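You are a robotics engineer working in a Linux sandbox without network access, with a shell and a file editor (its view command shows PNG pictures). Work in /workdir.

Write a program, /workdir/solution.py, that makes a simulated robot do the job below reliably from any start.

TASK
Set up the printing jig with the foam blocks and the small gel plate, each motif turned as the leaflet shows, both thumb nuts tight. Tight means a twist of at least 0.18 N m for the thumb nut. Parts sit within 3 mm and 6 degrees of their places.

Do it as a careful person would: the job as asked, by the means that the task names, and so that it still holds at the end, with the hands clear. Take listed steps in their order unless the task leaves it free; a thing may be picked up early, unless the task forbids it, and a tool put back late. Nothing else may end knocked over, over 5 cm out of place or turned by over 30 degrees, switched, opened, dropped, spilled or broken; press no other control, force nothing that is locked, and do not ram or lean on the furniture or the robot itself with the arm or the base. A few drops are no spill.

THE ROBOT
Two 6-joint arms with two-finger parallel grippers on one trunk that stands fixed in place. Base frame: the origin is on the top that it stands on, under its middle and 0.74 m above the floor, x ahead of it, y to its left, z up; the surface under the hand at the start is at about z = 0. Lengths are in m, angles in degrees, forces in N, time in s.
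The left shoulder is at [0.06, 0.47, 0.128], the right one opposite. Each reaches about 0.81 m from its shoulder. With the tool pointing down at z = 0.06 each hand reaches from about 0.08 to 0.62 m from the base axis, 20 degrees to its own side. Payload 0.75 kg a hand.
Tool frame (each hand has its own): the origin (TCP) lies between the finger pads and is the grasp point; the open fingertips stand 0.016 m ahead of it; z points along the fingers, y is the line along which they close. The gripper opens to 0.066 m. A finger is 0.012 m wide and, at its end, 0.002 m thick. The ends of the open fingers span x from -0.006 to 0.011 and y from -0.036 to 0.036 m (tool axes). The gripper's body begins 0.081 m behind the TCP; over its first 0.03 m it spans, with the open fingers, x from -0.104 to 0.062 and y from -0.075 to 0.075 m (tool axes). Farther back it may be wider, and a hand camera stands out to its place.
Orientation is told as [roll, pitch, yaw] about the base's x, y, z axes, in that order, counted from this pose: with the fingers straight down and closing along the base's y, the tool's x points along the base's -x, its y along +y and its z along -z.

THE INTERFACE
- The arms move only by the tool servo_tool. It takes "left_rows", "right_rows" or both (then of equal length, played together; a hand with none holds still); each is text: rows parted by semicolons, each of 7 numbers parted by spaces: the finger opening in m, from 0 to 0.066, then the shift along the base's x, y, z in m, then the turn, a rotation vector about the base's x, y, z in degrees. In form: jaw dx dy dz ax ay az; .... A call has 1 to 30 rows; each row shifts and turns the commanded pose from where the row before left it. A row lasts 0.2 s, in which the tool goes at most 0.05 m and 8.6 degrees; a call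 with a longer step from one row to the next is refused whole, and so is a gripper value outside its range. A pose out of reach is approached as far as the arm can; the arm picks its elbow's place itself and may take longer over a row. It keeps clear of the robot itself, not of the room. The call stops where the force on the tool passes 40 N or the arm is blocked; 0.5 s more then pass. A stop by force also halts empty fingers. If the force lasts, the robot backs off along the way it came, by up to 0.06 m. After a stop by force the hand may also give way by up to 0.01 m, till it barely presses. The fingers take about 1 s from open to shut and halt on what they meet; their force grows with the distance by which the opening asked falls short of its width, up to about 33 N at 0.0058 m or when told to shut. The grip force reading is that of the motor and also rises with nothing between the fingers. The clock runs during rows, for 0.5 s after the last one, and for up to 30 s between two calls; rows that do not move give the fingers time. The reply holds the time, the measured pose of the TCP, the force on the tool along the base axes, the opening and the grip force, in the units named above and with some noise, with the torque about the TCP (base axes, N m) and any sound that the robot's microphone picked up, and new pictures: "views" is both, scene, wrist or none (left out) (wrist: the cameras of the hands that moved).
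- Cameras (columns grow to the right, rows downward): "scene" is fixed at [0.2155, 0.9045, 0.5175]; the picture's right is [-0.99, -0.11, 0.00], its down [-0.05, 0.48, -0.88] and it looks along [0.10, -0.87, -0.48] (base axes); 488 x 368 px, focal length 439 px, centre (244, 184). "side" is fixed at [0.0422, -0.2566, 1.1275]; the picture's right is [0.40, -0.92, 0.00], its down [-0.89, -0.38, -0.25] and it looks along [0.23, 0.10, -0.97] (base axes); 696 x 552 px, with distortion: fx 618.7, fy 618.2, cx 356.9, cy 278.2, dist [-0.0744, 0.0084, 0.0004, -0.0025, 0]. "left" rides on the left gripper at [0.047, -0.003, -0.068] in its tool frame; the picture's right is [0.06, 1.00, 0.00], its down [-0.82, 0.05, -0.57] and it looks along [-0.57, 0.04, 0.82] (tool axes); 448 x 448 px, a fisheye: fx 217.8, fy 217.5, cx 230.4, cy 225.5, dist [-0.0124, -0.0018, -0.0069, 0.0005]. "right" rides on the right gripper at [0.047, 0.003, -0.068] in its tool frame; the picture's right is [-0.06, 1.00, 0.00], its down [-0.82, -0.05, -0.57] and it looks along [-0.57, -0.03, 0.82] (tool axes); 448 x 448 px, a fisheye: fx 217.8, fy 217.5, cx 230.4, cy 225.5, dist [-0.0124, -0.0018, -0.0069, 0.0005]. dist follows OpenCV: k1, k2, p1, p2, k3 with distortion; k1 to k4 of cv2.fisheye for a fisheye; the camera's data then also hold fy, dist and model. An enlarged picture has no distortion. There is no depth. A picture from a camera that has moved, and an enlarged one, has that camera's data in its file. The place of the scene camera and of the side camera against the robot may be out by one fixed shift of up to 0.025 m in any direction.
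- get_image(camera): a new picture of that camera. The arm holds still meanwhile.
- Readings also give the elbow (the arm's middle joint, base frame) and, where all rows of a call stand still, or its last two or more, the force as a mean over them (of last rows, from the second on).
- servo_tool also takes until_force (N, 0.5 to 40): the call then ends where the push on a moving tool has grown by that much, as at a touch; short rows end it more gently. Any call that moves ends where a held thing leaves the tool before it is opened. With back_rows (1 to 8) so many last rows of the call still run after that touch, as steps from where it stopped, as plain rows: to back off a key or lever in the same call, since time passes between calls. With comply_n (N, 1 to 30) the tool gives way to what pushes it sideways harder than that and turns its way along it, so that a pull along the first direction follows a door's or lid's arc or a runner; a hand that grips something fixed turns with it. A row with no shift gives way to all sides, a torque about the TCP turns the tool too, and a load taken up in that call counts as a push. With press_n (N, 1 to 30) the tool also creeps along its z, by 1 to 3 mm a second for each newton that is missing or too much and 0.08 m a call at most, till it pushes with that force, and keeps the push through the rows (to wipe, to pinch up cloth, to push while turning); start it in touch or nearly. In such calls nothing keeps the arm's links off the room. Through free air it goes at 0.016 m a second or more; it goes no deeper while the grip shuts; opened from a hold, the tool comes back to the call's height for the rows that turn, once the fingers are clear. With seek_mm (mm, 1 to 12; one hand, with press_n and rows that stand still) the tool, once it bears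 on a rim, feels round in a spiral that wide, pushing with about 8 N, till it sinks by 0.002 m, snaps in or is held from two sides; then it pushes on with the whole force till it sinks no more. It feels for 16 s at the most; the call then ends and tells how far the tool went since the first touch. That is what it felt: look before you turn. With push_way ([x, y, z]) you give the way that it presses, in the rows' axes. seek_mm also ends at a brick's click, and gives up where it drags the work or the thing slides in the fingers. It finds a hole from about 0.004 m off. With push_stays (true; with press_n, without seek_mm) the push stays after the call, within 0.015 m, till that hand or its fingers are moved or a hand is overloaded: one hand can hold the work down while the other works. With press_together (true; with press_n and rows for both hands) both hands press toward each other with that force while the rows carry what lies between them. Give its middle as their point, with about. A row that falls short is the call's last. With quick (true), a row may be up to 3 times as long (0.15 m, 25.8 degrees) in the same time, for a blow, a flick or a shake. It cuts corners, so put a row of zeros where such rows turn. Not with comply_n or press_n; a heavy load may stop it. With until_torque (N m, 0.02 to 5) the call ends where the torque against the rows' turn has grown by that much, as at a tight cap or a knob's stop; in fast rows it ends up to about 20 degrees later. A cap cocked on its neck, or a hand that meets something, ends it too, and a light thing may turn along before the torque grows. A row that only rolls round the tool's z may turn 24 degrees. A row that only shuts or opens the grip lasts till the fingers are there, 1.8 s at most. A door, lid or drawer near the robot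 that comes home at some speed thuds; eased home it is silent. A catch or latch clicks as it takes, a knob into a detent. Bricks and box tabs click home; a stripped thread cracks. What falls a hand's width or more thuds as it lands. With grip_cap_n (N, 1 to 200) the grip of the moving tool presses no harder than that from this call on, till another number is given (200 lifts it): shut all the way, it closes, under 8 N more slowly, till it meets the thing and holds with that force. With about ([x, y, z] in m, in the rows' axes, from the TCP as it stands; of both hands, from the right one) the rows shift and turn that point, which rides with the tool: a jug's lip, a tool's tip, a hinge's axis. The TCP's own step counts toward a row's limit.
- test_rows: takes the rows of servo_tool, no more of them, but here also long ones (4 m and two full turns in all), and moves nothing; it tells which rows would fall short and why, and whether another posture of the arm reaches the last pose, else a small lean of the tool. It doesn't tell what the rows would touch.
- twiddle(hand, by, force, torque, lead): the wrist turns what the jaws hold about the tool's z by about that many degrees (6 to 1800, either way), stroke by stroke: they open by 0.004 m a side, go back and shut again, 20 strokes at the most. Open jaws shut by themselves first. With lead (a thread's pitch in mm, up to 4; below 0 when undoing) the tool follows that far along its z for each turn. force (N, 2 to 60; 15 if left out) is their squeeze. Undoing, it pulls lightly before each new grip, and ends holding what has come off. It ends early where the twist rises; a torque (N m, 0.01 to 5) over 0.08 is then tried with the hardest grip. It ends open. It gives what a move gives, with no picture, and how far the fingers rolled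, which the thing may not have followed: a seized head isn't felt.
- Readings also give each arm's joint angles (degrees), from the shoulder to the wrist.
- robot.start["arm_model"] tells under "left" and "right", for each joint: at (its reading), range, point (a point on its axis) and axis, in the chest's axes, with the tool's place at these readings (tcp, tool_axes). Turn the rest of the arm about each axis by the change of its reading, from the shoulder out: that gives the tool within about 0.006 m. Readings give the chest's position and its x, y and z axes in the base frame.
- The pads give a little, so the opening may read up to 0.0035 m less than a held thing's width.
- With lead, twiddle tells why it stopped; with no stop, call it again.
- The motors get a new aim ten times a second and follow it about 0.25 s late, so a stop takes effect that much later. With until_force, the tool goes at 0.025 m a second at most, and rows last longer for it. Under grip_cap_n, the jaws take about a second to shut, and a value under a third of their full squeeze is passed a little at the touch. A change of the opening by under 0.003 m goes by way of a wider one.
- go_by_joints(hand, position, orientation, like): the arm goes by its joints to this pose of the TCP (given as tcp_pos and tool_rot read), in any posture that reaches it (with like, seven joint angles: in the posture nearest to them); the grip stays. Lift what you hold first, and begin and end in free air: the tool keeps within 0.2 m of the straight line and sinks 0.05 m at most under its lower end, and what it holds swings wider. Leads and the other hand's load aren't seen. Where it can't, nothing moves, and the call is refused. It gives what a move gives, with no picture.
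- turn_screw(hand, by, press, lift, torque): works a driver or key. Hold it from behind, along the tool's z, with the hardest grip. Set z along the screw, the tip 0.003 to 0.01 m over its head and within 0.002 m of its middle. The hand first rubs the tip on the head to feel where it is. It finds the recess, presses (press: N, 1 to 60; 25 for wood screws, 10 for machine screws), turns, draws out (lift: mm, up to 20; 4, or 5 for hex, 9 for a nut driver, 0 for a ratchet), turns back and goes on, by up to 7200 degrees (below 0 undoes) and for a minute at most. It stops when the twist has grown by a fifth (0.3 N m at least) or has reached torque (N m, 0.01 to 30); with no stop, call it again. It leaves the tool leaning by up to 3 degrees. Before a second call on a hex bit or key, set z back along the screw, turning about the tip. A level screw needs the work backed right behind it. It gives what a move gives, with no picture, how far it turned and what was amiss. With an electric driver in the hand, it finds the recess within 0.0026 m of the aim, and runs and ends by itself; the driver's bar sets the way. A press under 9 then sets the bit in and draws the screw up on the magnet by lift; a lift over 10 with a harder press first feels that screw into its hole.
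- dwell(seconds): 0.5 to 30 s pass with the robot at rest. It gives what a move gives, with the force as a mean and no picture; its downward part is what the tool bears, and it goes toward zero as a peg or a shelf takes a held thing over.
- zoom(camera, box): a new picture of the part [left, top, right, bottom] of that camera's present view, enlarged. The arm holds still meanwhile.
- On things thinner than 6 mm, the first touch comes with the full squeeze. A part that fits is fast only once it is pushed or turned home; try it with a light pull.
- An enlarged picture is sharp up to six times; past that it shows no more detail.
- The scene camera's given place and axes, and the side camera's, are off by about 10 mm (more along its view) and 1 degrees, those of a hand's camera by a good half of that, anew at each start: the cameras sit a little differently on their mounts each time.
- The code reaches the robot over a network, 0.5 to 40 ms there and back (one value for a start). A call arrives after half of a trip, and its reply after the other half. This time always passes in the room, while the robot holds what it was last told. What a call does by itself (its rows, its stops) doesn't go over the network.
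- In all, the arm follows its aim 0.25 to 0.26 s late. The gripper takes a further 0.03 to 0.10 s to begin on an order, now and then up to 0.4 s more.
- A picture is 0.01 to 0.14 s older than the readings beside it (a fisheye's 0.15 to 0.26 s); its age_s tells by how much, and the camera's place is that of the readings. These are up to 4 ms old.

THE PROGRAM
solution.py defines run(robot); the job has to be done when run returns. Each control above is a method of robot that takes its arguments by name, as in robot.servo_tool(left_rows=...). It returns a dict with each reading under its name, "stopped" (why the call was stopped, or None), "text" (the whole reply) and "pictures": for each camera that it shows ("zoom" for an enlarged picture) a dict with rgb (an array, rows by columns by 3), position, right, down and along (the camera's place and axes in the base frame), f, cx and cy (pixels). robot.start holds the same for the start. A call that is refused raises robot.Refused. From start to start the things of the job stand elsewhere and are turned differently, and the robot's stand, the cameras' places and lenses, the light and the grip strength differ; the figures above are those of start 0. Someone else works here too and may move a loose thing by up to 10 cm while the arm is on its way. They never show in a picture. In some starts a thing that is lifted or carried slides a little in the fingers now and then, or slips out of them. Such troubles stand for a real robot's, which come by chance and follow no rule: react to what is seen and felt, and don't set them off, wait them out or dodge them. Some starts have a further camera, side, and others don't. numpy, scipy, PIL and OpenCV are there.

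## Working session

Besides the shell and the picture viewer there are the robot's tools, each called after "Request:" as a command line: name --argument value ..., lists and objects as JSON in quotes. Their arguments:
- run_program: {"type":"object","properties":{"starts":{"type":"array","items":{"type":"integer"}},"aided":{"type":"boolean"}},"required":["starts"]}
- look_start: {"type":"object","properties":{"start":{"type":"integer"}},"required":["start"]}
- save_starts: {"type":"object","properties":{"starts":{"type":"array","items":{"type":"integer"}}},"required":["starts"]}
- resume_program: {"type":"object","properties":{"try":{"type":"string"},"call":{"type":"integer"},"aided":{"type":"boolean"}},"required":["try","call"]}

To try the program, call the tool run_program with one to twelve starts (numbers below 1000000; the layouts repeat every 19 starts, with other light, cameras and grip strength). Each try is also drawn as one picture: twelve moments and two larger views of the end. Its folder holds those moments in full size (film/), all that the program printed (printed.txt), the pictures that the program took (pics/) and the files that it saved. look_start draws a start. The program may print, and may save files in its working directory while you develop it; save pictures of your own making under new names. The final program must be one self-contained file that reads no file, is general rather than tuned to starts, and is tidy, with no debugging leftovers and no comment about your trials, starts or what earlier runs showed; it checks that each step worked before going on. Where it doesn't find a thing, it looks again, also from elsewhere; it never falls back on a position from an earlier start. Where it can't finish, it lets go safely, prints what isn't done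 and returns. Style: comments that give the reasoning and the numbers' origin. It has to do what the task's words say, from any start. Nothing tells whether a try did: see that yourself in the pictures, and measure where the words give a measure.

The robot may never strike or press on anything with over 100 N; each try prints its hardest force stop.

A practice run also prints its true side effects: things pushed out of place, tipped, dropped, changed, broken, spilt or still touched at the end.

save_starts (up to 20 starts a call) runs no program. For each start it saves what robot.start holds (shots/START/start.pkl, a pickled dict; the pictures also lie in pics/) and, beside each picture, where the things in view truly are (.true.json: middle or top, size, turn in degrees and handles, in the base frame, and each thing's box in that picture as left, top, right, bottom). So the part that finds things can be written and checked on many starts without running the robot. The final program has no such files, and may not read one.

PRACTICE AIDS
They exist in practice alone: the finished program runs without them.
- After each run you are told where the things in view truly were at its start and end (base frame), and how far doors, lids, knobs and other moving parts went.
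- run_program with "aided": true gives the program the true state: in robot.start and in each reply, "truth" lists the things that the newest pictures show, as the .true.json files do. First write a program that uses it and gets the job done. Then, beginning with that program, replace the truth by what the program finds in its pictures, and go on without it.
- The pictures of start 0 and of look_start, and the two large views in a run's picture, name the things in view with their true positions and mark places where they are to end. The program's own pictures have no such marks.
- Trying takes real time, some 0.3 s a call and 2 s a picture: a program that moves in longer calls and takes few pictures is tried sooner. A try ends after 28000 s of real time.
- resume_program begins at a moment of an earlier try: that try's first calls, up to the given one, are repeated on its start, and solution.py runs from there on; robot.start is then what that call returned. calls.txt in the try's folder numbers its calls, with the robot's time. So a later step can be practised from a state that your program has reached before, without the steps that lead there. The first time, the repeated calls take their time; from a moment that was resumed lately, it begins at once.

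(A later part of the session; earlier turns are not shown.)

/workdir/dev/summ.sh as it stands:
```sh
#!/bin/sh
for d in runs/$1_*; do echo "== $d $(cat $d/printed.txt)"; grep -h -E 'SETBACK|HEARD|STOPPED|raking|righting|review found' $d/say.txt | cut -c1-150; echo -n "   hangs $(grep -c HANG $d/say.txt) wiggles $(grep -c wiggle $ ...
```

Request:
run_program --starts '[94,105,106,107,108,109,110,111,112,113,114,115]'

```text
start 94: the program ran to its end; ended at 1256 s after 711 calls; force stops 0; side effects: none; picture: runs/043_start94/film.png
truly, at the start (base frame, m): printing jig middle [0.364, -0.048, 0.025], turned -90.0 degrees; pink heart block middle [0.343, 0.385, 0.017], turned -86.0 degrees; green tree block middle [0.36, 0.229, 0.017], turned 119.0 degrees; yellow house block middle [0.451, 0.466, 0.011], turned 52.0 degrees; blue fish block middle [0.439, 0.116, 0.017], turned -80.0 degrees; purple moon block middle [0.538, 0.232, 0.017], turned 151.0 degrees; orange boat block middle [0.119, 0.039, 0.011], turned -112.0 degrees; black lock bar middle [0.511, 0.322, 0.016], turned 59.0 degrees; small gel plate middle [0.332, 0.299, 0.017], turned 93.0 degrees; red paper frame middle [0.514, -0.445, 0.024], turned 44.0 degrees; thumb nut middle [0.253, -0.412, 0.014], turned 168.0 degrees; thumb nut middle [0.253, -0.324, 0.014], turned 169.0 degrees; white work board middle [0.473, -0.048, 0.007], turned -90.0 degrees; leaflet middle [0.622, -0.048, 0.139], turned -90.0 degrees
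truly, at the end (base frame, m): printing jig middle [0.366, -0.05, 0.025], turned -91.0 degrees; pink heart block middle [0.397, 0.007, 0.029], turned -91.0 degrees; green tree block middle [0.396, -0.033, 0.029], turned -91.0 degrees; yellow house block middle [0.357, 0.008, 0.029], turned -91.0 degrees; blue fish block middle [0.356, -0.032, 0.029], turned -91.0 degrees; purple moon block middle [0.318, 0.008, 0.029], turned -91.0 degrees; orange boat block middle [0.316, -0.031, 0.029], turned -91.0 degrees; black lock bar middle [0.358, 0.035, 0.028], turned -91.0 degrees; small gel plate middle [0.354, -0.109, 0.029], turned -91.0 degrees; red paper frame middle [0.367, -0.049, 0.041], turned -91.0 degrees; thumb nut middle [0.44, 0.028, 0.044], turned 77.0 degrees; thumb nut middle [0.437, -0.132, 0.044], turned 159.0 degrees; folded teal t-shirt middle [0.292, 0.686, 0.03], turned -89.0 degrees; pink t-shirt middle [0.509, 0.702, 0.033]

start 105: the program ran to its end; ended at 1282 s after 754 calls; force stops 0; side effects: none; picture: runs/043_start105/film.png
truly, at the start (base frame, m): printing jig middle [0.364, -0.048, 0.025], turned -90.0 degrees; pink heart block middle [0.381, 0.379, 0.017], turned 114.0 degrees; green tree block middle [0.31, 0.191, 0.017], turned -148.0 degrees; yellow house block middle [0.208, -0.007, 0.017], turned 146.0 degrees; blue fish block middle [0.484, 0.325, 0.017], turned 27.0 degrees; purple moon block middle [0.294, 0.392, 0.017], turned 15.0 degrees; orange boat block middle [0.512, 0.202, 0.017], turned 163.0 degrees; black lock bar middle [0.236, 0.27, 0.016], turned -153.0 degrees; small gel plate middle [0.383, 0.29, 0.017], turned -87.0 degrees; red paper frame middle [0.34, -0.527, 0.018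], turned -18.0 degrees; thumb nut middle [0.222, -0.366, 0.014], turned 89.0 degrees; thumb nut middle [0.235, -0.295, 0.014], turned 40.0 degrees; white work board middle [0.473, -0.048, 0.007], turned -90.0 degrees; leaflet middle [0.622, -0.048, 0.139], turned -90.0 degrees
truly, at the end (base frame, m): printing jig middle [0.365, -0.047, 0.025], turned -89.0 degrees; pink heart block middle [0.393, 0.012, 0.029], turned -89.0 degrees; green tree block middle [0.394, -0.028, 0.029], turned -89.0 degrees; yellow house block middle [0.354, 0.011, 0.029], turned -90.0 degrees; blue fish block middle [0.354, -0.029, 0.029], turned -89.0 degrees; purple moon block middle [0.313, 0.011, 0.029], turned -89.0 degrees; orange boat block middle [0.314, -0.029, 0.029], turned -89.0 degrees; black lock bar middle [0.353, 0.039, 0.028], turned 91.0 degrees; small gel plate middle [0.355, -0.105, 0.029], turned 91.0 degrees; red paper frame middle [0.365, -0.046, 0.041], turned -89.0 degrees; thumb nut middle [0.438, -0.126, 0.044], turned 113.0 degrees; thumb nut middle [0.436, 0.034, 0.044], turned -115.0 degrees; folded teal t-shirt middle [0.292, 0.686, 0.03], turned -89.0 degrees; folded teal t-shirt middle [0.298, 0.692, 0.01], turned -91.0 degrees; pink t-shirt middle [0.509, 0.702, 0.033]

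start 106: the program ran to its end; ended at 1131 s after 618 calls; force stops 0; side effects: none; picture: runs/043_start106/film.png
truly, at the start (base frame, m): printing jig middle [0.293, -0.067, 0.025], turned -1.0 degrees; pink heart block middle [0.328, 0.262, 0.017], turned -126.0 degrees; green tree block middle [0.261, 0.308, 0.017], turned 33.0 degrees; yellow house block middle [0.522, 0.319, 0.017], turned 59.0 degrees; blue fish block middle [0.463, 0.127, 0.017], turned 3.0 degrees; purple moon block middle [0.444, 0.433, 0.014], turned 73.0 degrees; orange boat block middle [0.453, -0.107, 0.017], turned 56.0 degrees; black lock bar middle [0.249, 0.165, 0.016], turned 125.0 degrees; small gel plate middle [0.324, 0.074, 0.017], turned -85.0 degrees; red paper frame middle [0.384, -0.31, 0.027], turned -90.0 degrees; thumb nut middle [0.274, -0.449, 0.014], turned -16.0 degrees; thumb nut middle [0.486, -0.557, 0.008], turned -44.0 degrees; white work board middle [0.473, -0.048, 0.007], turned -90.0 degrees; leaflet middle [0.622, -0.048, 0.139], turned -90.0 degrees
truly, at the end (base frame, m): printing jig middle [0.293, -0.068, 0.025], turned -1.0 degrees; pink heart block middle [0.236, -0.037, 0.029], turned -1.0 degrees; green tree block middle [0.276, -0.038, 0.029], turned -1.0 degrees; yellow house block middle [0.235, -0.077, 0.029], turned -1.0 degrees; blue fish block middle [0.275, -0.078, 0.029], turned -1.0 degrees; purple moon block middle [0.234, -0.117, 0.029], turned -1.0 degrees; orange boat block middle [0.274, -0.118, 0.029], turned -1.0 degrees; black lock bar middle [0.207, -0.078, 0.028], turned 179.0 degrees; small gel plate middle [0.352, -0.081, 0.029], turned 179.0 degrees; red paper frame middle [0.294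, -0.067, 0.041], turned -1.0 degrees; thumb nut middle [0.375, 0.002, 0.044], turned 42.0 degrees; thumb nut middle [0.215, 0.006, 0.044], turned 68.0 degrees; folded teal t-shirt middle [0.292, 0.686, 0.03], turned -89.0 degrees; folded teal t-shirt middle [0.298, 0.692, 0.01], turned -91.0 degrees; pink t-shirt middle [0.509, 0.702, 0.033]

start 107: the program ran to its end; ended at 1117 s after 615 calls; force stops 0; side effects: none; picture: runs/043_start107/film.png
truly, at the start (base frame, m): printing jig middle [0.249, 0.011, 0.025], turned 7.0 degrees; pink heart block middle [0.341, 0.226, 0.017], turned 85.0 degrees; green tree block middle [0.225, 0.37, 0.017], turned 75.0 degrees; yellow house block middle [0.192, 0.287, 0.017], turned -166.0 degrees; blue fish block middle [0.159, 0.222, 0.017], turned 127.0 degrees; purple moon block middle [0.389, 0.482, 0.014], turned 6.0 degrees; orange boat block middle [0.295, 0.478, 0.015], turned 57.0 degrees; black lock bar middle [0.357, 0.15, 0.016], turned -88.0 degrees; small gel plate middle [0.38, 0.335, 0.017], turned -78.0 degrees; red paper frame middle [0.179, -0.253, 0.019], turned -141.0 degrees; thumb nut middle [0.474, -0.412, 0.014], turned -39.0 degrees; thumb nut middle [0.454, -0.273, 0.014], turned 109.0 degrees; folded teal t-shirt middle [0.242, 0.736, 0.03], turned -89.0 degrees; folded teal t-shirt middle [0.248, 0.741, 0.01], turned -91.0 degrees
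truly, at the end (base frame, m): printing jig middle [0.248, 0.007, 0.025], turned 8.0 degrees; pink heart block middle [0.187, 0.028, 0.029], turned 8.0 degrees; green tree block middle [0.226, 0.034, 0.029], turned 8.0 degrees; yellow house block middle [0.192, -0.011, 0.029], turned 8.0 degrees; blue fish block middle [0.232, -0.005, 0.029], turned 8.0 degrees; purple moon block middle [0.199, -0.052, 0.029], turned 9.0 degrees; orange boat block middle [0.238, -0.046, 0.029], turned 8.0 degrees; black lock bar middle [0.164, -0.017, 0.028], turned 9.0 degrees; small gel plate middle [0.308, 0.005, 0.029], turned 8.0 degrees; red paper frame middle [0.249, 0.008, 0.041], turned 8.0 degrees; thumb nut middle [0.159, 0.067, 0.044], turned -28.0 degrees; thumb nut middle [0.317, 0.09, 0.044], turned 163.0 degrees; folded teal t-shirt middle [0.242, 0.736, 0.03], turned -89.0 degrees; folded teal t-shirt middle [0.248, 0.741, 0.01], turned -91.0 degrees; pink t-shirt middle [0.459, 0.752, 0.033]

start 108: the program ran to its end; ended at 452 s after 224 calls; force stops 0; side effects: none; picture: runs/043_start108/film.png
truly, at the start (base frame, m): printing jig middle [0.314, 0.002, 0.025], turned -90.0 degrees; pink heart block middle [0.31, 0.34, 0.017], turned 97.0 degrees; green tree block middle [0.228, 0.259, 0.017], turned 53.0 degrees; yellow house block middle [0.338, 0.262, 0.017], turned -175.0 degrees; blue fish block middle [0.172, 0.141, 0.017], turned 90.0 degrees; purple moon block middle [0.164, 0.06, 0.017], turned -68.0 degrees; orange boat block middle [0.195, 0.367, 0.017], turned -176.0 degrees; black lock bar middle [0.457, 0.463, 0.016], turned -168.0 degrees; small gel plate middle [0.304, 0.496, 0.015], turned -22.0 degrees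; red paper frame middle [0.201, -0.273, 0.023], turned -145.0 degrees; thumb nut middle [0.43, -0.434, 0.014], turned -152.0 degrees; thumb nut middle [0.466, -0.341, 0.014], turned -90.0 degrees; white work board middle [0.423, 0.002, 0.007], turned -90.0 degrees; leaflet middle [0.572, 0.002, 0.139], turned -90.0 degrees
truly, at the end (base frame, m): printing jig middle [0.314, 0.002, 0.025], turned -90.0 degrees; pink heart block middle [0.344, 0.061, 0.029], turned -90.0 degrees; green tree block middle [0.344, 0.022, 0.029], turned -90.0 degrees; yellow house block middle [0.303, 0.061, 0.029], turned -90.0 degrees; blue fish block middle [0.303, 0.022, 0.029], turned -90.0 degrees; purple moon block middle [0.263, 0.061, 0.029], turned -90.0 degrees; orange boat block middle [0.263, 0.022, 0.029], turned -90.0 degrees; black lock bar middle [0.304, 0.089, 0.028], turned 90.0 degrees; small gel plate middle [0.296, -0.034, 0.039], turned 90.0 degrees; red paper frame middle [0.201, -0.273, 0.023], turned -145.0 degrees; thumb nut middle [0.43, -0.434, 0.014], turned -152.0 degrees; thumb nut middle [0.466, -0.341, 0.014], turned -90.0 degrees; folded teal t-shirt middle [0.242, 0.736, 0.03], turned -89.0 degrees; folded teal t-shirt middle [0.248, 0.742, 0.01], turned -91.0 degrees; pink t-shirt middle [0.459, 0.752, 0.033]
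Not done: gel, frame, nut, other nut. Stopped at the gel: no grasp gets at the gel.

start 109: the program ran to its end; ended at 1148 s after 661 calls; force stops 0; side effects: none; picture: runs/043_start109/film.png
truly, at the start (base frame, m): printing jig middle [0.388, -0.001, 0.025], turned -71.0 degrees; pink heart block middle [0.42, 0.404, 0.017], turned 125.0 degrees; green tree block middle [0.219, 0.095, 0.017], turned 56.0 degrees; yellow house block middle [0.226, -0.023, 0.017], turned 85.0 degrees; blue fish block middle [0.362, 0.314, 0.017], turned -24.0 degrees; purple moon block middle [0.235, 0.308, 0.017], turned -103.0 degrees; orange boat block middle [0.225, 0.23, 0.017], turned 119.0 degrees; black lock bar middle [0.298, 0.349, 0.016], turned 177.0 degrees; small gel plate middle [0.385, 0.508, 0.014], turned 41.0 degrees; red paper frame middle [0.384, -0.26, 0.027], turned -90.0 degrees; thumb nut middle [0.557, -0.244, 0.014], turned 60.0 degrees; thumb nut middle [0.255, -0.41, 0.014], turned 11.0 degrees; white work board middle [0.473, 0.002, 0.007], turned -90.0 degrees; leaflet middle [0.622, 0.002, 0.139], turned -90.0 degrees
truly, at the end (base frame, m): printing jig middle [0.39, -0.001, 0.025], turned -70.0 degrees; pink heart block middle [0.398, 0.063, 0.029], turned -70.0 degrees; green tree block middle [0.411, 0.026, 0.029], turned -70.0 degrees; yellow house block middle [0.361, 0.05, 0.029], turned -70.0 degrees; blue fish block middle [0.374, 0.013, 0.029], turned -70.0 degrees; purple moon block middle [0.322, 0.036, 0.029], turned -70.0 degrees; orange boat block middle [0.337, -0.001, 0.029], turned -70.0 degrees; black lock bar middle [0.351, 0.076, 0.028], turned -70.0 degrees; small gel plate middle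 [0.399, -0.06, 0.029], turned -70.0 degrees; red paper frame middle [0.391, -0.001, 0.041], turned -70.0 degrees; thumb nut middle [0.431, 0.099, 0.044], turned 147.0 degrees; thumb nut middle [0.484, -0.052, 0.044], turned -41.0 degrees; folded teal t-shirt middle [0.292, 0.736, 0.03], turned -89.0 degrees; folded teal t-shirt middle [0.298, 0.741, 0.01], turned -91.0 degrees; pink t-shirt middle [0.509, 0.752, 0.033]

start 110: the program ran to its end; ended at 2025 s after 944 calls; force stops 0; side effects: none; picture: runs/043_start110/film.png
truly, at the start (base frame, m): printing jig middle [0.314, 0.002, 0.025], turned -90.0 degrees; pink heart block middle [0.413, 0.252, 0.017], turned -86.0 degrees; green tree block middle [0.437, 0.364, 0.017], turned -32.0 degrees; yellow house block middle [0.188, 0.193, 0.017], turned -153.0 degrees; blue fish block middle [0.413, 0.177, 0.017], turned 3.0 degrees; purple moon block middle [0.483, 0.261, 0.017], turned 80.0 degrees; orange boat block middle [0.333, 0.177, 0.017], turned -88.0 degrees; black lock bar middle [0.275, 0.451, 0.016], turned 73.0 degrees; small gel plate middle [0.267, 0.327, 0.017], turned -96.0 degrees; red paper frame middle [0.196, -0.276, 0.023], turned -12.0 degrees; thumb nut middle [0.408, -0.186, 0.014], turned -174.0 degrees; thumb nut middle [0.417, -0.44, 0.014], turned 8.0 degrees; white work board middle [0.423, 0.002, 0.007], turned -90.0 degrees; leaflet middle [0.572, 0.002, 0.139], turned -90.0 degrees
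truly, at the end (base frame, m): printing jig middle [0.313, 0.001, 0.025], turned -90.0 degrees; pink heart block middle [0.343, 0.059, 0.029], turned -90.0 degrees; green tree block middle [0.343, 0.019, 0.029], turned -90.0 degrees; yellow house block middle [0.303, 0.059, 0.029], turned -90.0 degrees; blue fish block middle [0.303, 0.02, 0.029], turned -90.0 degrees; purple moon block middle [0.263, 0.059, 0.029], turned -90.0 degrees; orange boat block middle [0.263, 0.02, 0.029], turned -90.0 degrees; black lock bar middle [0.302, 0.088, 0.028], turned -90.0 degrees; small gel plate middle [0.302, -0.057, 0.029], turned 90.0 degrees; red paper frame middle [0.314, 0.001, 0.041], turned -90.0 degrees; thumb nut middle [0.385, -0.079, 0.044], turned 2.0 degrees; thumb nut middle [0.385, 0.081, 0.044], turned -128.0 degrees; folded teal t-shirt middle [0.242, 0.736, 0.03], turned -89.0 degrees; folded teal t-shirt middle [0.248, 0.741, 0.01], turned -91.0 degrees; pink t-shirt middle [0.459, 0.752, 0.033]

start 111: the program ran to its end; ended at 1303 s after 736 calls; force stops 0; side effects: none; picture: runs/043_start111/film.png
truly, at the start (base frame, m): printing jig middle [0.364, -0.048, 0.025], turned -90.0 degrees; pink heart block middle [0.484, 0.355, 0.017], turned 122.0 degrees; green tree block middle [0.211, 0.092, 0.017], turned 156.0 degrees; yellow house block middle [0.377, 0.153, 0.017], turned -178.0 degrees; blue fish block middle [0.228, 0.026, 0.017], turned 132.0 degrees; purple moon block middle [0.396, 0.325, 0.017], turned -34.0 degrees; orange boat block middle [0.521, 0.286, 0.017], turned 31.0 degrees; black lock bar middle [0.379, 0.39, 0.016], turned 81.0 degrees; small gel plate middle [0.264, 0.314, 0.017],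 turned 93.0 degrees; red paper frame middle [0.384, -0.31, 0.027], turned -90.0 degrees; thumb nut middle [0.479, -0.528, 0.012], turned 1.0 degrees; thumb nut middle [0.405, -0.556, 0.008], turned -99.0 degrees; white work board middle [0.473, -0.048, 0.007], turned -90.0 degrees; leaflet middle [0.622, -0.048, 0.139], turned -90.0 degrees
truly, at the end (base frame, m): printing jig middle [0.365, -0.05, 0.025], turned -91.0 degrees; pink heart block middle [0.396, 0.008, 0.029], turned -91.0 degrees; green tree block middle [0.395, -0.032, 0.029], turned -91.0 degrees; yellow house block middle [0.356, 0.008, 0.029], turned -91.0 degrees; blue fish block middle [0.356, -0.031, 0.029], turned -91.0 degrees; purple moon block middle [0.317, 0.009, 0.029], turned -91.0 degrees; orange boat block middle [0.316, -0.03, 0.029], turned -91.0 degrees; black lock bar middle [0.357, 0.036, 0.028], turned -91.0 degrees; small gel plate middle [0.353, -0.108, 0.029], turned -91.0 degrees; red paper frame middle [0.366, -0.049, 0.041], turned -91.0 degrees; thumb nut middle [0.439, 0.029, 0.044], turned -114.0 degrees; thumb nut middle [0.436, -0.131, 0.044], turned -150.0 degrees

start 112: the program ran to its end; ended at 1022 s after 570 calls; force stops 0; side effects: none; picture: runs/043_start112/film.png
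truly, at the start (base frame, m): printing jig middle [0.224, 0.011, 0.025], turned -109.0 degrees; pink heart block middle [0.228, 0.238, 0.017], turned 172.0 degrees; green tree block middle [0.395, -0.05, 0.017], turned -153.0 degrees; yellow house block middle [0.448, 0.406, 0.017], turned -93.0 degrees; blue fish block middle [0.295, 0.337, 0.017], turned -27.0 degrees; purple moon block middle [0.231, 0.412, 0.017], turned 14.0 degrees; orange boat block middle [0.435, 0.319, 0.017], turned -18.0 degrees; black lock bar middle [0.367, 0.391, 0.016], turned 13.0 degrees; small gel plate middle [0.107, 0.301, 0.015], turned -58.0 degrees; red paper frame middle [0.173, -0.265, 0.021], turned -166.0 degrees; thumb nut middle [0.431, -0.229, 0.014], turned 89.0 degrees; thumb nut middle [0.436, -0.515, 0.008], turned 66.0 degrees; white work board middle [0.423, 0.002, 0.007], turned -90.0 degrees; leaflet middle [0.572, 0.002, 0.139], turned -90.0 degrees
truly, at the end (base frame, m): printing jig middle [0.224, 0.01, 0.025], turned -110.0 degrees; pink heart block middle [0.272, 0.054, 0.029], turned -110.0 degrees; green tree block middle [0.258, 0.017, 0.029], turned -110.0 degrees; yellow house block middle [0.235, 0.068, 0.029], turned -110.0 degrees; blue fish block middle [0.221, 0.03, 0.029], turned -110.0 degrees; purple moon block middle [0.197, 0.081, 0.029], turned -110.0 degrees; orange boat block middle [0.183, 0.044, 0.029], turned -110.0 degrees; black lock bar middle [0.243, 0.094, 0.028], turned -110.0 degrees; small gel plate middle [0.194, -0.042, 0.029], turned -110.0 degrees; red paper frame middle [0.226, 0.01, 0.041], turned -110.0 degrees; thumb nut middle [0.265, -0.09, 0.044], turned -168.0 degrees; thumb nut middle [0.319, 0.06, 0.044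], turned 90.0 degrees; folded teal t-shirt middle [0.242, 0.736, 0.03], turned -89.0 degrees; folded teal t-shirt middle [0.248, 0.742, 0.01], turned -91.0 degrees; pink t-shirt middle [0.459, 0.752, 0.033]

start 113: the program ran to its end; ended at 1401 s after 799 calls; force stops 0; side effects: none; picture: runs/043_start113/film.png
truly, at the start (base frame, m): printing jig middle [0.364, -0.048, 0.025], turned -90.0 degrees; pink heart block middle [0.343, 0.385, 0.017], turned -86.0 degrees; green tree block middle [0.36, 0.229, 0.017], turned 119.0 degrees; yellow house block middle [0.451, 0.466, 0.011], turned 52.0 degrees; blue fish block middle [0.439, 0.116, 0.017], turned -80.0 degrees; purple moon block middle [0.538, 0.232, 0.017], turned 151.0 degrees; orange boat block middle [0.119, 0.039, 0.011], turned -112.0 degrees; black lock bar middle [0.511, 0.322, 0.016], turned 59.0 degrees; small gel plate middle [0.332, 0.299, 0.017], turned 93.0 degrees; red paper frame middle [0.514, -0.445, 0.024], turned 44.0 degrees; thumb nut middle [0.253, -0.412, 0.014], turned 168.0 degrees; thumb nut middle [0.253, -0.324, 0.014], turned 169.0 degrees; white work board middle [0.473, -0.048, 0.007], turned -90.0 degrees; leaflet middle [0.622, -0.048, 0.139], turned -90.0 degrees
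truly, at the end (base frame, m): printing jig middle [0.367, -0.049, 0.025], turned -90.0 degrees; pink heart block middle [0.397, 0.009, 0.029], turned -90.0 degrees; green tree block middle [0.397, -0.031, 0.029], turned -90.0 degrees; yellow house block middle [0.357, 0.01, 0.029], turned -90.0 degrees; blue fish block middle [0.357, -0.031, 0.029], turned -90.0 degrees; purple moon block middle [0.318, 0.009, 0.029], turned -90.0 degrees; orange boat block middle [0.317, -0.03, 0.029], turned -90.0 degrees; black lock bar middle [0.358, 0.037, 0.028], turned -91.0 degrees; small gel plate middle [0.356, -0.107, 0.029], turned -90.0 degrees; red paper frame middle [0.368, -0.049, 0.041], turned -90.0 degrees; thumb nut middle [0.44, 0.031, 0.044], turned 124.0 degrees; thumb nut middle [0.439, -0.129, 0.044], turned -8.0 degrees; folded teal t-shirt middle [0.292, 0.686, 0.03], turned -89.0 degrees; folded teal t-shirt middle [0.298, 0.692, 0.01], turned -91.0 degrees; pink t-shirt middle [0.509, 0.702, 0.033]

start 114: the program ran to its end; ended at 1116 s after 618 calls; force stops 0; side effects: none; picture: runs/043_start114/film.png
truly, at the start (base frame, m): printing jig middle [0.3, -0.103, 0.025], turned -177.0 degrees; pink heart block middle [0.427, 0.321, 0.017], turned -86.0 degrees; green tree block middle [0.175, 0.126, 0.013], turned -61.0 degrees; yellow house block middle [0.466, 0.013, 0.017], turned -150.0 degrees; blue fish block middle [0.51, 0.285, 0.017], turned 111.0 degrees; purple moon block middle [0.24, 0.208, 0.017], turned -34.0 degrees; orange boat block middle [0.4, 0.162, 0.017], turned -149.0 degrees; black lock bar middle [0.279, 0.354, 0.016], turned 100.0 degrees; small gel plate middle [0.358, 0.436, 0.015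], turned -78.0 degrees; red paper frame middle [0.28, -0.363, 0.025], turned -175.0 degrees; thumb nut middle [0.502, -0.53, 0.012], turned 6.0 degrees; thumb nut middle [0.505, -0.304, 0.014], turned 75.0 degrees; white work board middle [0.473, -0.048, 0.007], turned -90.0 degrees; leaflet middle [0.622, -0.048, 0.139], turned -90.0 degrees
truly, at the end (base frame, m): printing jig middle [0.3, -0.105, 0.025], turned -178.0 degrees; pink heart block middle [0.359, -0.132, 0.029], turned -177.0 degrees; green tree block middle [0.319, -0.134, 0.029], turned -178.0 degrees; yellow house block middle [0.357, -0.092, 0.029], turned -178.0 degrees; blue fish block middle [0.318, -0.094, 0.029], turned -178.0 degrees; purple moon block middle [0.356, -0.052, 0.029], turned -177.0 degrees; orange boat block middle [0.316, -0.054, 0.029], turned -178.0 degrees; black lock bar middle [0.386, -0.091, 0.028], turned -178.0 degrees; small gel plate middle [0.241, -0.097, 0.029], turned -178.0 degrees; red paper frame middle [0.301, -0.104, 0.041], turned -178.0 degrees; thumb nut middle [0.383, -0.174, 0.044], turned 37.0 degrees; thumb nut middle [0.223, -0.181, 0.044], turned 171.0 degrees; folded teal t-shirt middle [0.292, 0.686, 0.03], turned -89.0 degrees; folded teal t-shirt middle [0.298, 0.692, 0.01], turned -91.0 degrees; pink t-shirt middle [0.509, 0.702, 0.033]

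start 115: the program ran to its end; ended at 1015 s after 572 calls; force stops 0; side effects: none; picture: runs/043_start115/film.png
truly, at the start (base frame, m): printing jig middle [0.314, 0.002, 0.025], turned -90.0 degrees; pink heart block middle [0.232, 0.377, 0.017], turned 7.0 degrees; green tree block middle [0.436, 0.361, 0.017], turned -131.0 degrees; yellow house block middle [0.397, 0.277, 0.017], turned -166.0 degrees; blue fish block middle [0.161, 0.12, 0.017], turned -59.0 degrees; purple moon block middle [0.391, 0.198, 0.017], turned -91.0 degrees; orange boat block middle [0.304, 0.16, 0.017], turned 177.0 degrees; black lock bar middle [0.157, 0.273, 0.016], turned 50.0 degrees; small gel plate middle [0.266, 0.508, 0.015], turned -161.0 degrees; red paper frame middle [0.289, -0.318, 0.025], turned 171.0 degrees; thumb nut middle [0.173, -0.162, 0.014], turned 127.0 degrees; thumb nut middle [0.285, -0.506, 0.008], turned 9.0 degrees; white work board middle [0.423, 0.002, 0.007], turned -90.0 degrees; leaflet middle [0.572, 0.002, 0.139], turned -90.0 degrees
truly, at the end (base frame, m): printing jig middle [0.313, 0.001, 0.025], turned -90.0 degrees; pink heart block middle [0.343, 0.059, 0.029], turned -90.0 degrees; green tree block middle [0.343, 0.019, 0.029], turned -90.0 degrees; yellow house block middle [0.303, 0.059, 0.029], turned -90.0 degrees; blue fish block middle [0.303, 0.019, 0.029], turned -90.0 degrees; purple moon block middle [0.263, 0.059, 0.029], turned -90.0 degrees; orange boat block middle [0.263, 0.019, 0.029], turned -90.0 degrees; black lock bar middle [0.302, 0.087, 0.028], turned -91.0 degrees; small gel plate middle [0.302, -0.058, 0.029], turned 90.0 degrees; red paper frame middle [0.314, 0.002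, 0.041], turned -90.0 degrees; thumb nut middle [0.384, -0.079, 0.044], turned -54.0 degrees; thumb nut middle [0.385, 0.081, 0.044], turned 76.0 degrees; folded teal t-shirt middle [0.242, 0.736, 0.03], turned -89.0 degrees; folded teal t-shirt middle [0.248, 0.742, 0.01], turned -91.0 degrees; pink t-shirt middle [0.459, 0.752, 0.033]
```

```bash
cd /workdir; cp solution.py dev/solution_043.py; dev/summ.sh 043 | grep -v "review found" | uniq | cut -c1-130 | awk '!(/start108/){} {print}' | head -70; awk -F'[][ ]' '$2>=150' runs/043_start108/say.txt | cut -c1-165 | head -64
```

```text
== runs/043_start105 
[165 346s p45] STOPPED stopped in row 12 (left hand): the held thing left the tool; the commanded pose is now the measured one
[165 346s p45] SETBACK stopped in row 12 (left hand): the held thing left the tool; the commanded pose is now the measured one
   hangs 6 wiggles 0 placed 9 pulls: 0.22 0.47 
== runs/043_start106 
[245 505s p55] plan righting ('left', np.float64(85.03066986122052), 5, 4) 48.41 0 [300. 240.  22.]
   hangs 1 wiggles 0 placed 9 pulls: 1.39 6.98 0.20 0.39 
== runs/043_start107 
[85 202s p29] STOPPED stopped in row 15 (left hand): the held thing left the tool; the commanded pose is now the measured one
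[85 202s p29] SETBACK stopped in row 15 (left hand): the held thing left the tool; the commanded pose is now the measured one
   hangs 1 wiggles 0 placed 9 pulls: 0.21 0.58 
== runs/043_start108 Not done: gel, frame, nut, other nut. Stopped at the gel: no grasp gets at the gel.
[190 388s p56] SETBACK the gel slipped out of the fingers
[195 398s p58] SETBACK no grasp gets at the gel
[197 402s p59] SETBACK no grasp gets at the gel
[199 405s p60] SETBACK no grasp gets at the gel
[201 409s p61] SETBACK no grasp gets at the gel
[203 412s p62] SETBACK no grasp gets at the gel
[205 416s p63] SETBACK no grasp gets at the gel
[207 419s p64] SETBACK no grasp gets at the gel
[209 423s p65] SETBACK no grasp gets at the gel
[211 426s p66] SETBACK no grasp gets at the gel
[213 430s p67] SETBACK no grasp gets at the gel
[215 433s p68] SETBACK no grasp gets at the gel
[217 437s p69] SETBACK no grasp gets at the gel
[219 440s p70] SETBACK no grasp gets at the gel
[221 443s p71] SETBACK no grasp gets at the gel
[223 447s p72] SETBACK no grasp gets at the gel
   hangs 0 wiggles 0 placed 7 pulls: 
== runs/043_start109 
   hangs 2 wiggles 0 placed 9 pulls: 0.28 0.55 
== runs/043_start110 
[87 207s p30] STOPPED stopped in row 13 (left hand): the held thing left the tool; the commanded pose is now the measured one
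[87 207s p30] SETBACK stopped in row 13 (left hand): the held thing left the tool; the commanded pose is now the measured one
[164 374s p66] SETBACK the fish does not stay where it is seen
[200 468s p84] SETBACK the fish does not stay where it is seen
[239 578s p102] SETBACK the fish does not stay where it is seen
[281 710s p120] SETBACK the fish does not stay where it is seen
[317 825s p138] SETBACK the fish does not stay where it is seen
[357 954s p156] SETBACK the fish does not stay where it is seen
[393 1052s p174] SETBACK the fish does not stay where it is seen
[425 1139s p190] SETBACK the fish does not stay where it is seen
   hangs 1 wiggles 1 placed 10 pulls: 0.27 0.33 
== runs/043_start111 
[462 851s p68] plan righting ('right', np.float64(89.97648904344057), 75, 4) 86.44 -35 [ 302.87 -240.     21.98]
[473 876s p70] plan righting ('right', np.float64(89.97648904344057), 0, 4) 35.00 0 [ 300. -240.   22.]
   hangs 6 wiggles 1 placed 9 pulls: 0.47 0.10 
== runs/043_start112 
   hangs 1 wiggles 0 placed 9 pulls: -0.13 1.13 
== runs/043_start113 
[291 566s p60] SETBACK the frame does not find its studs
   hangs 9 wiggles 0 placed 10 pulls: 0.49 0.07 
== runs/043_start114 
[404 745s p63] plan righting ('right', np.float64(90.04803053256536), 75, 4) 87.54 -35 [ 300.   -237.13   21.98]
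[407 755s p64] plan righting ('right', np.float64(90.06229913329632), 80, 4) 91.27 -40 [ 300.   -236.79   21.47]
[418 776s p66] plan righting ('right', np.float64(90.06229913329632), 15, 4) 40.00 0 [ 300. -240.   22.]
[420 781s p67] plan righting ('right', np.float64(107.75424211592217), 20, 4) 41.82 0 [ 300. -240.   22.]
   hangs 1 wiggles 2 placed 10 pulls: 0.44 0.29 
== runs/043_start115 
   hangs 1 wiggles 0 placed 9 pulls: 0.69 -0.08 
== runs/043_start94 
   hangs 1 wiggles 0 placed 9 pulls: 1.01 0.07 
[150 314s p43]   at [-4.   0.  13.5] -> [-5.14  1.37 13.34] [-0.29  0.07  0.19] drop 3.75
[151 316s p43]   at [ 4.   0.  13.5] -> [ 0.61  0.9  13.13] [-0.32  0.08  0.05] drop 3.75
[152 317s p43]   at [ 2.  0. -2.] -> [0.71 1.15 5.41] [-0.19  0.1   0.04] drop 3.75
[155 320s p44]   doubt bar 83 0.78
[155 320s p44] PLACED bar [0.32 0.26 1.72] [-2.14 -0.08 -0.69]
[157 325s p44]   poke [-86.4 -56.    4.5] -> [-86.45 -54.51  10.88]
[160 330s p44]   poke [-86.4  34.    4.5] -> [-85.07  34.46  11.42]
[163 335s p45]   sought gel []
[165 339s p46]   sought gel []
[168 348s p47]   sought gel []
[170 352s p48]   sought gel []
[172 354s p49]   sought gel []
[174 357s p50]   sought gel []
[176 360s p51]   sought gel []
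[178 362s p52]   sought gel []
[180 365s p53]   sought gel []
[182 368s p54]   sought gel [0.53]
[182 368s p54] spot gel 1 [302.69 493.46  17.7 ] 159 0 0.53
[182 368s p54] plan gel ('left', 270, 30, 10.5) 10.14 True
[184 372s p55] seen gel [1.96 0.77 0.69] [-0.69 -1.5   2.55] tilt 2.57 z 20.24 0.07
[187 377s p55] grip [ 0.39 -0.95 -1.17] width 55.80
[190 388s p56] SETBACK the gel slipped out of the fingers
[193 396s p57]   sought gel [0.5  0.5  0.12]
[193 396s p57] spot gel 3 [302.27 -31.85  39.78] 91 10 0.50
[195 398s p58]   sought gel [0.43 0.29 0.09]
[195 398s p58] spot gel 3 [302.14 -30.97  38.7 ] 91 12 0.43
[195 398s p58] SETBACK no grasp gets at the gel
[197 402s p59]   sought gel [0.41 0.27 0.12]
[197 402s p59] spot gel 3 [302.29 -31.9   38.12] 91 7 0.41
[197 402s p59] SETBACK no grasp gets at the gel
[199 405s p60]   sought gel [0.4  0.27 0.1 ]
[199 405s p60] spot gel 3 [301.11 -31.74  37.34] 92 12 0.40
[199 405s p60] SETBACK no grasp gets at the gel
[201 409s p61]   sought gel [0.45 0.25 0.04]
[201 409s p61] spot gel 3 [301.76 -32.57  36.87] 91 10 0.45
[201 409s p61] SETBACK no grasp gets at the gel
[203 412s p62]   sought gel [0.44 0.27 0.1 ]
[203 412s p62] spot gel 3 [301.86 -33.19  35.66] 91 11 0.44
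[203 412s p62] SETBACK no grasp gets at the gel
[205 416s p63]   sought gel [0.46 0.43 0.12]
[205 416s p63] spot gel 3 [302.27 -30.67  40.17] 90 13 0.46
[205 416s p63] SETBACK no grasp gets at the gel
[207 419s p64]   sought gel [0.48 0.44 0.11]
[207 419s p64] spot gel 3 [302.08 -30.34  39.65] 91 14 0.48
[207 419s p64] SETBACK no grasp gets at the gel
[209 423s p65]   sought gel [0.32 0.25]
[209 423s p65] spot gel 2 [302.24 -31.48  37.84] 91 11 0.32
[209 423s p65] SETBACK no grasp gets at the gel
[211 426s p66]   sought gel [ 0.45  0.27 -0.01]
[211 426s p66] spot gel 3 [302.27 -30.48  39.11] 91 13 0.45
[211 426s p66] SETBACK no grasp gets at the gel
[213 430s p67]   sought gel [0.43 0.3  0.1 ]
[213 430s p67] spot gel 3 [302.16 -32.08  37.96] 91 7 0.43
[213 430s p67] SETBACK no grasp gets at the gel
[215 433s p68]   sought gel [0.43 0.14 0.24]
[215 433s p68] spot gel 3 [301.46 -31.87  37.52] 92 10 0.43
[215 433s p68] SETBACK no grasp gets at the gel
[217 437s p69]   sought gel [0.43 0.25 0.06]
[217 437s p69] spot gel 3 [302.12 -31.62  38.41] 91 7 0.43
[217 437s p69] SETBACK no grasp gets at the gel
[219 440s p70]   sought gel [0.41 0.26 0.04]
[219 440s p70] spot gel 3 [302.06 -31.74  38.37] 91 7 0.41
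[219 440s p70] SETBACK no grasp gets at the gel
[221 443s p71]   sought gel [0.44 0.25]
```

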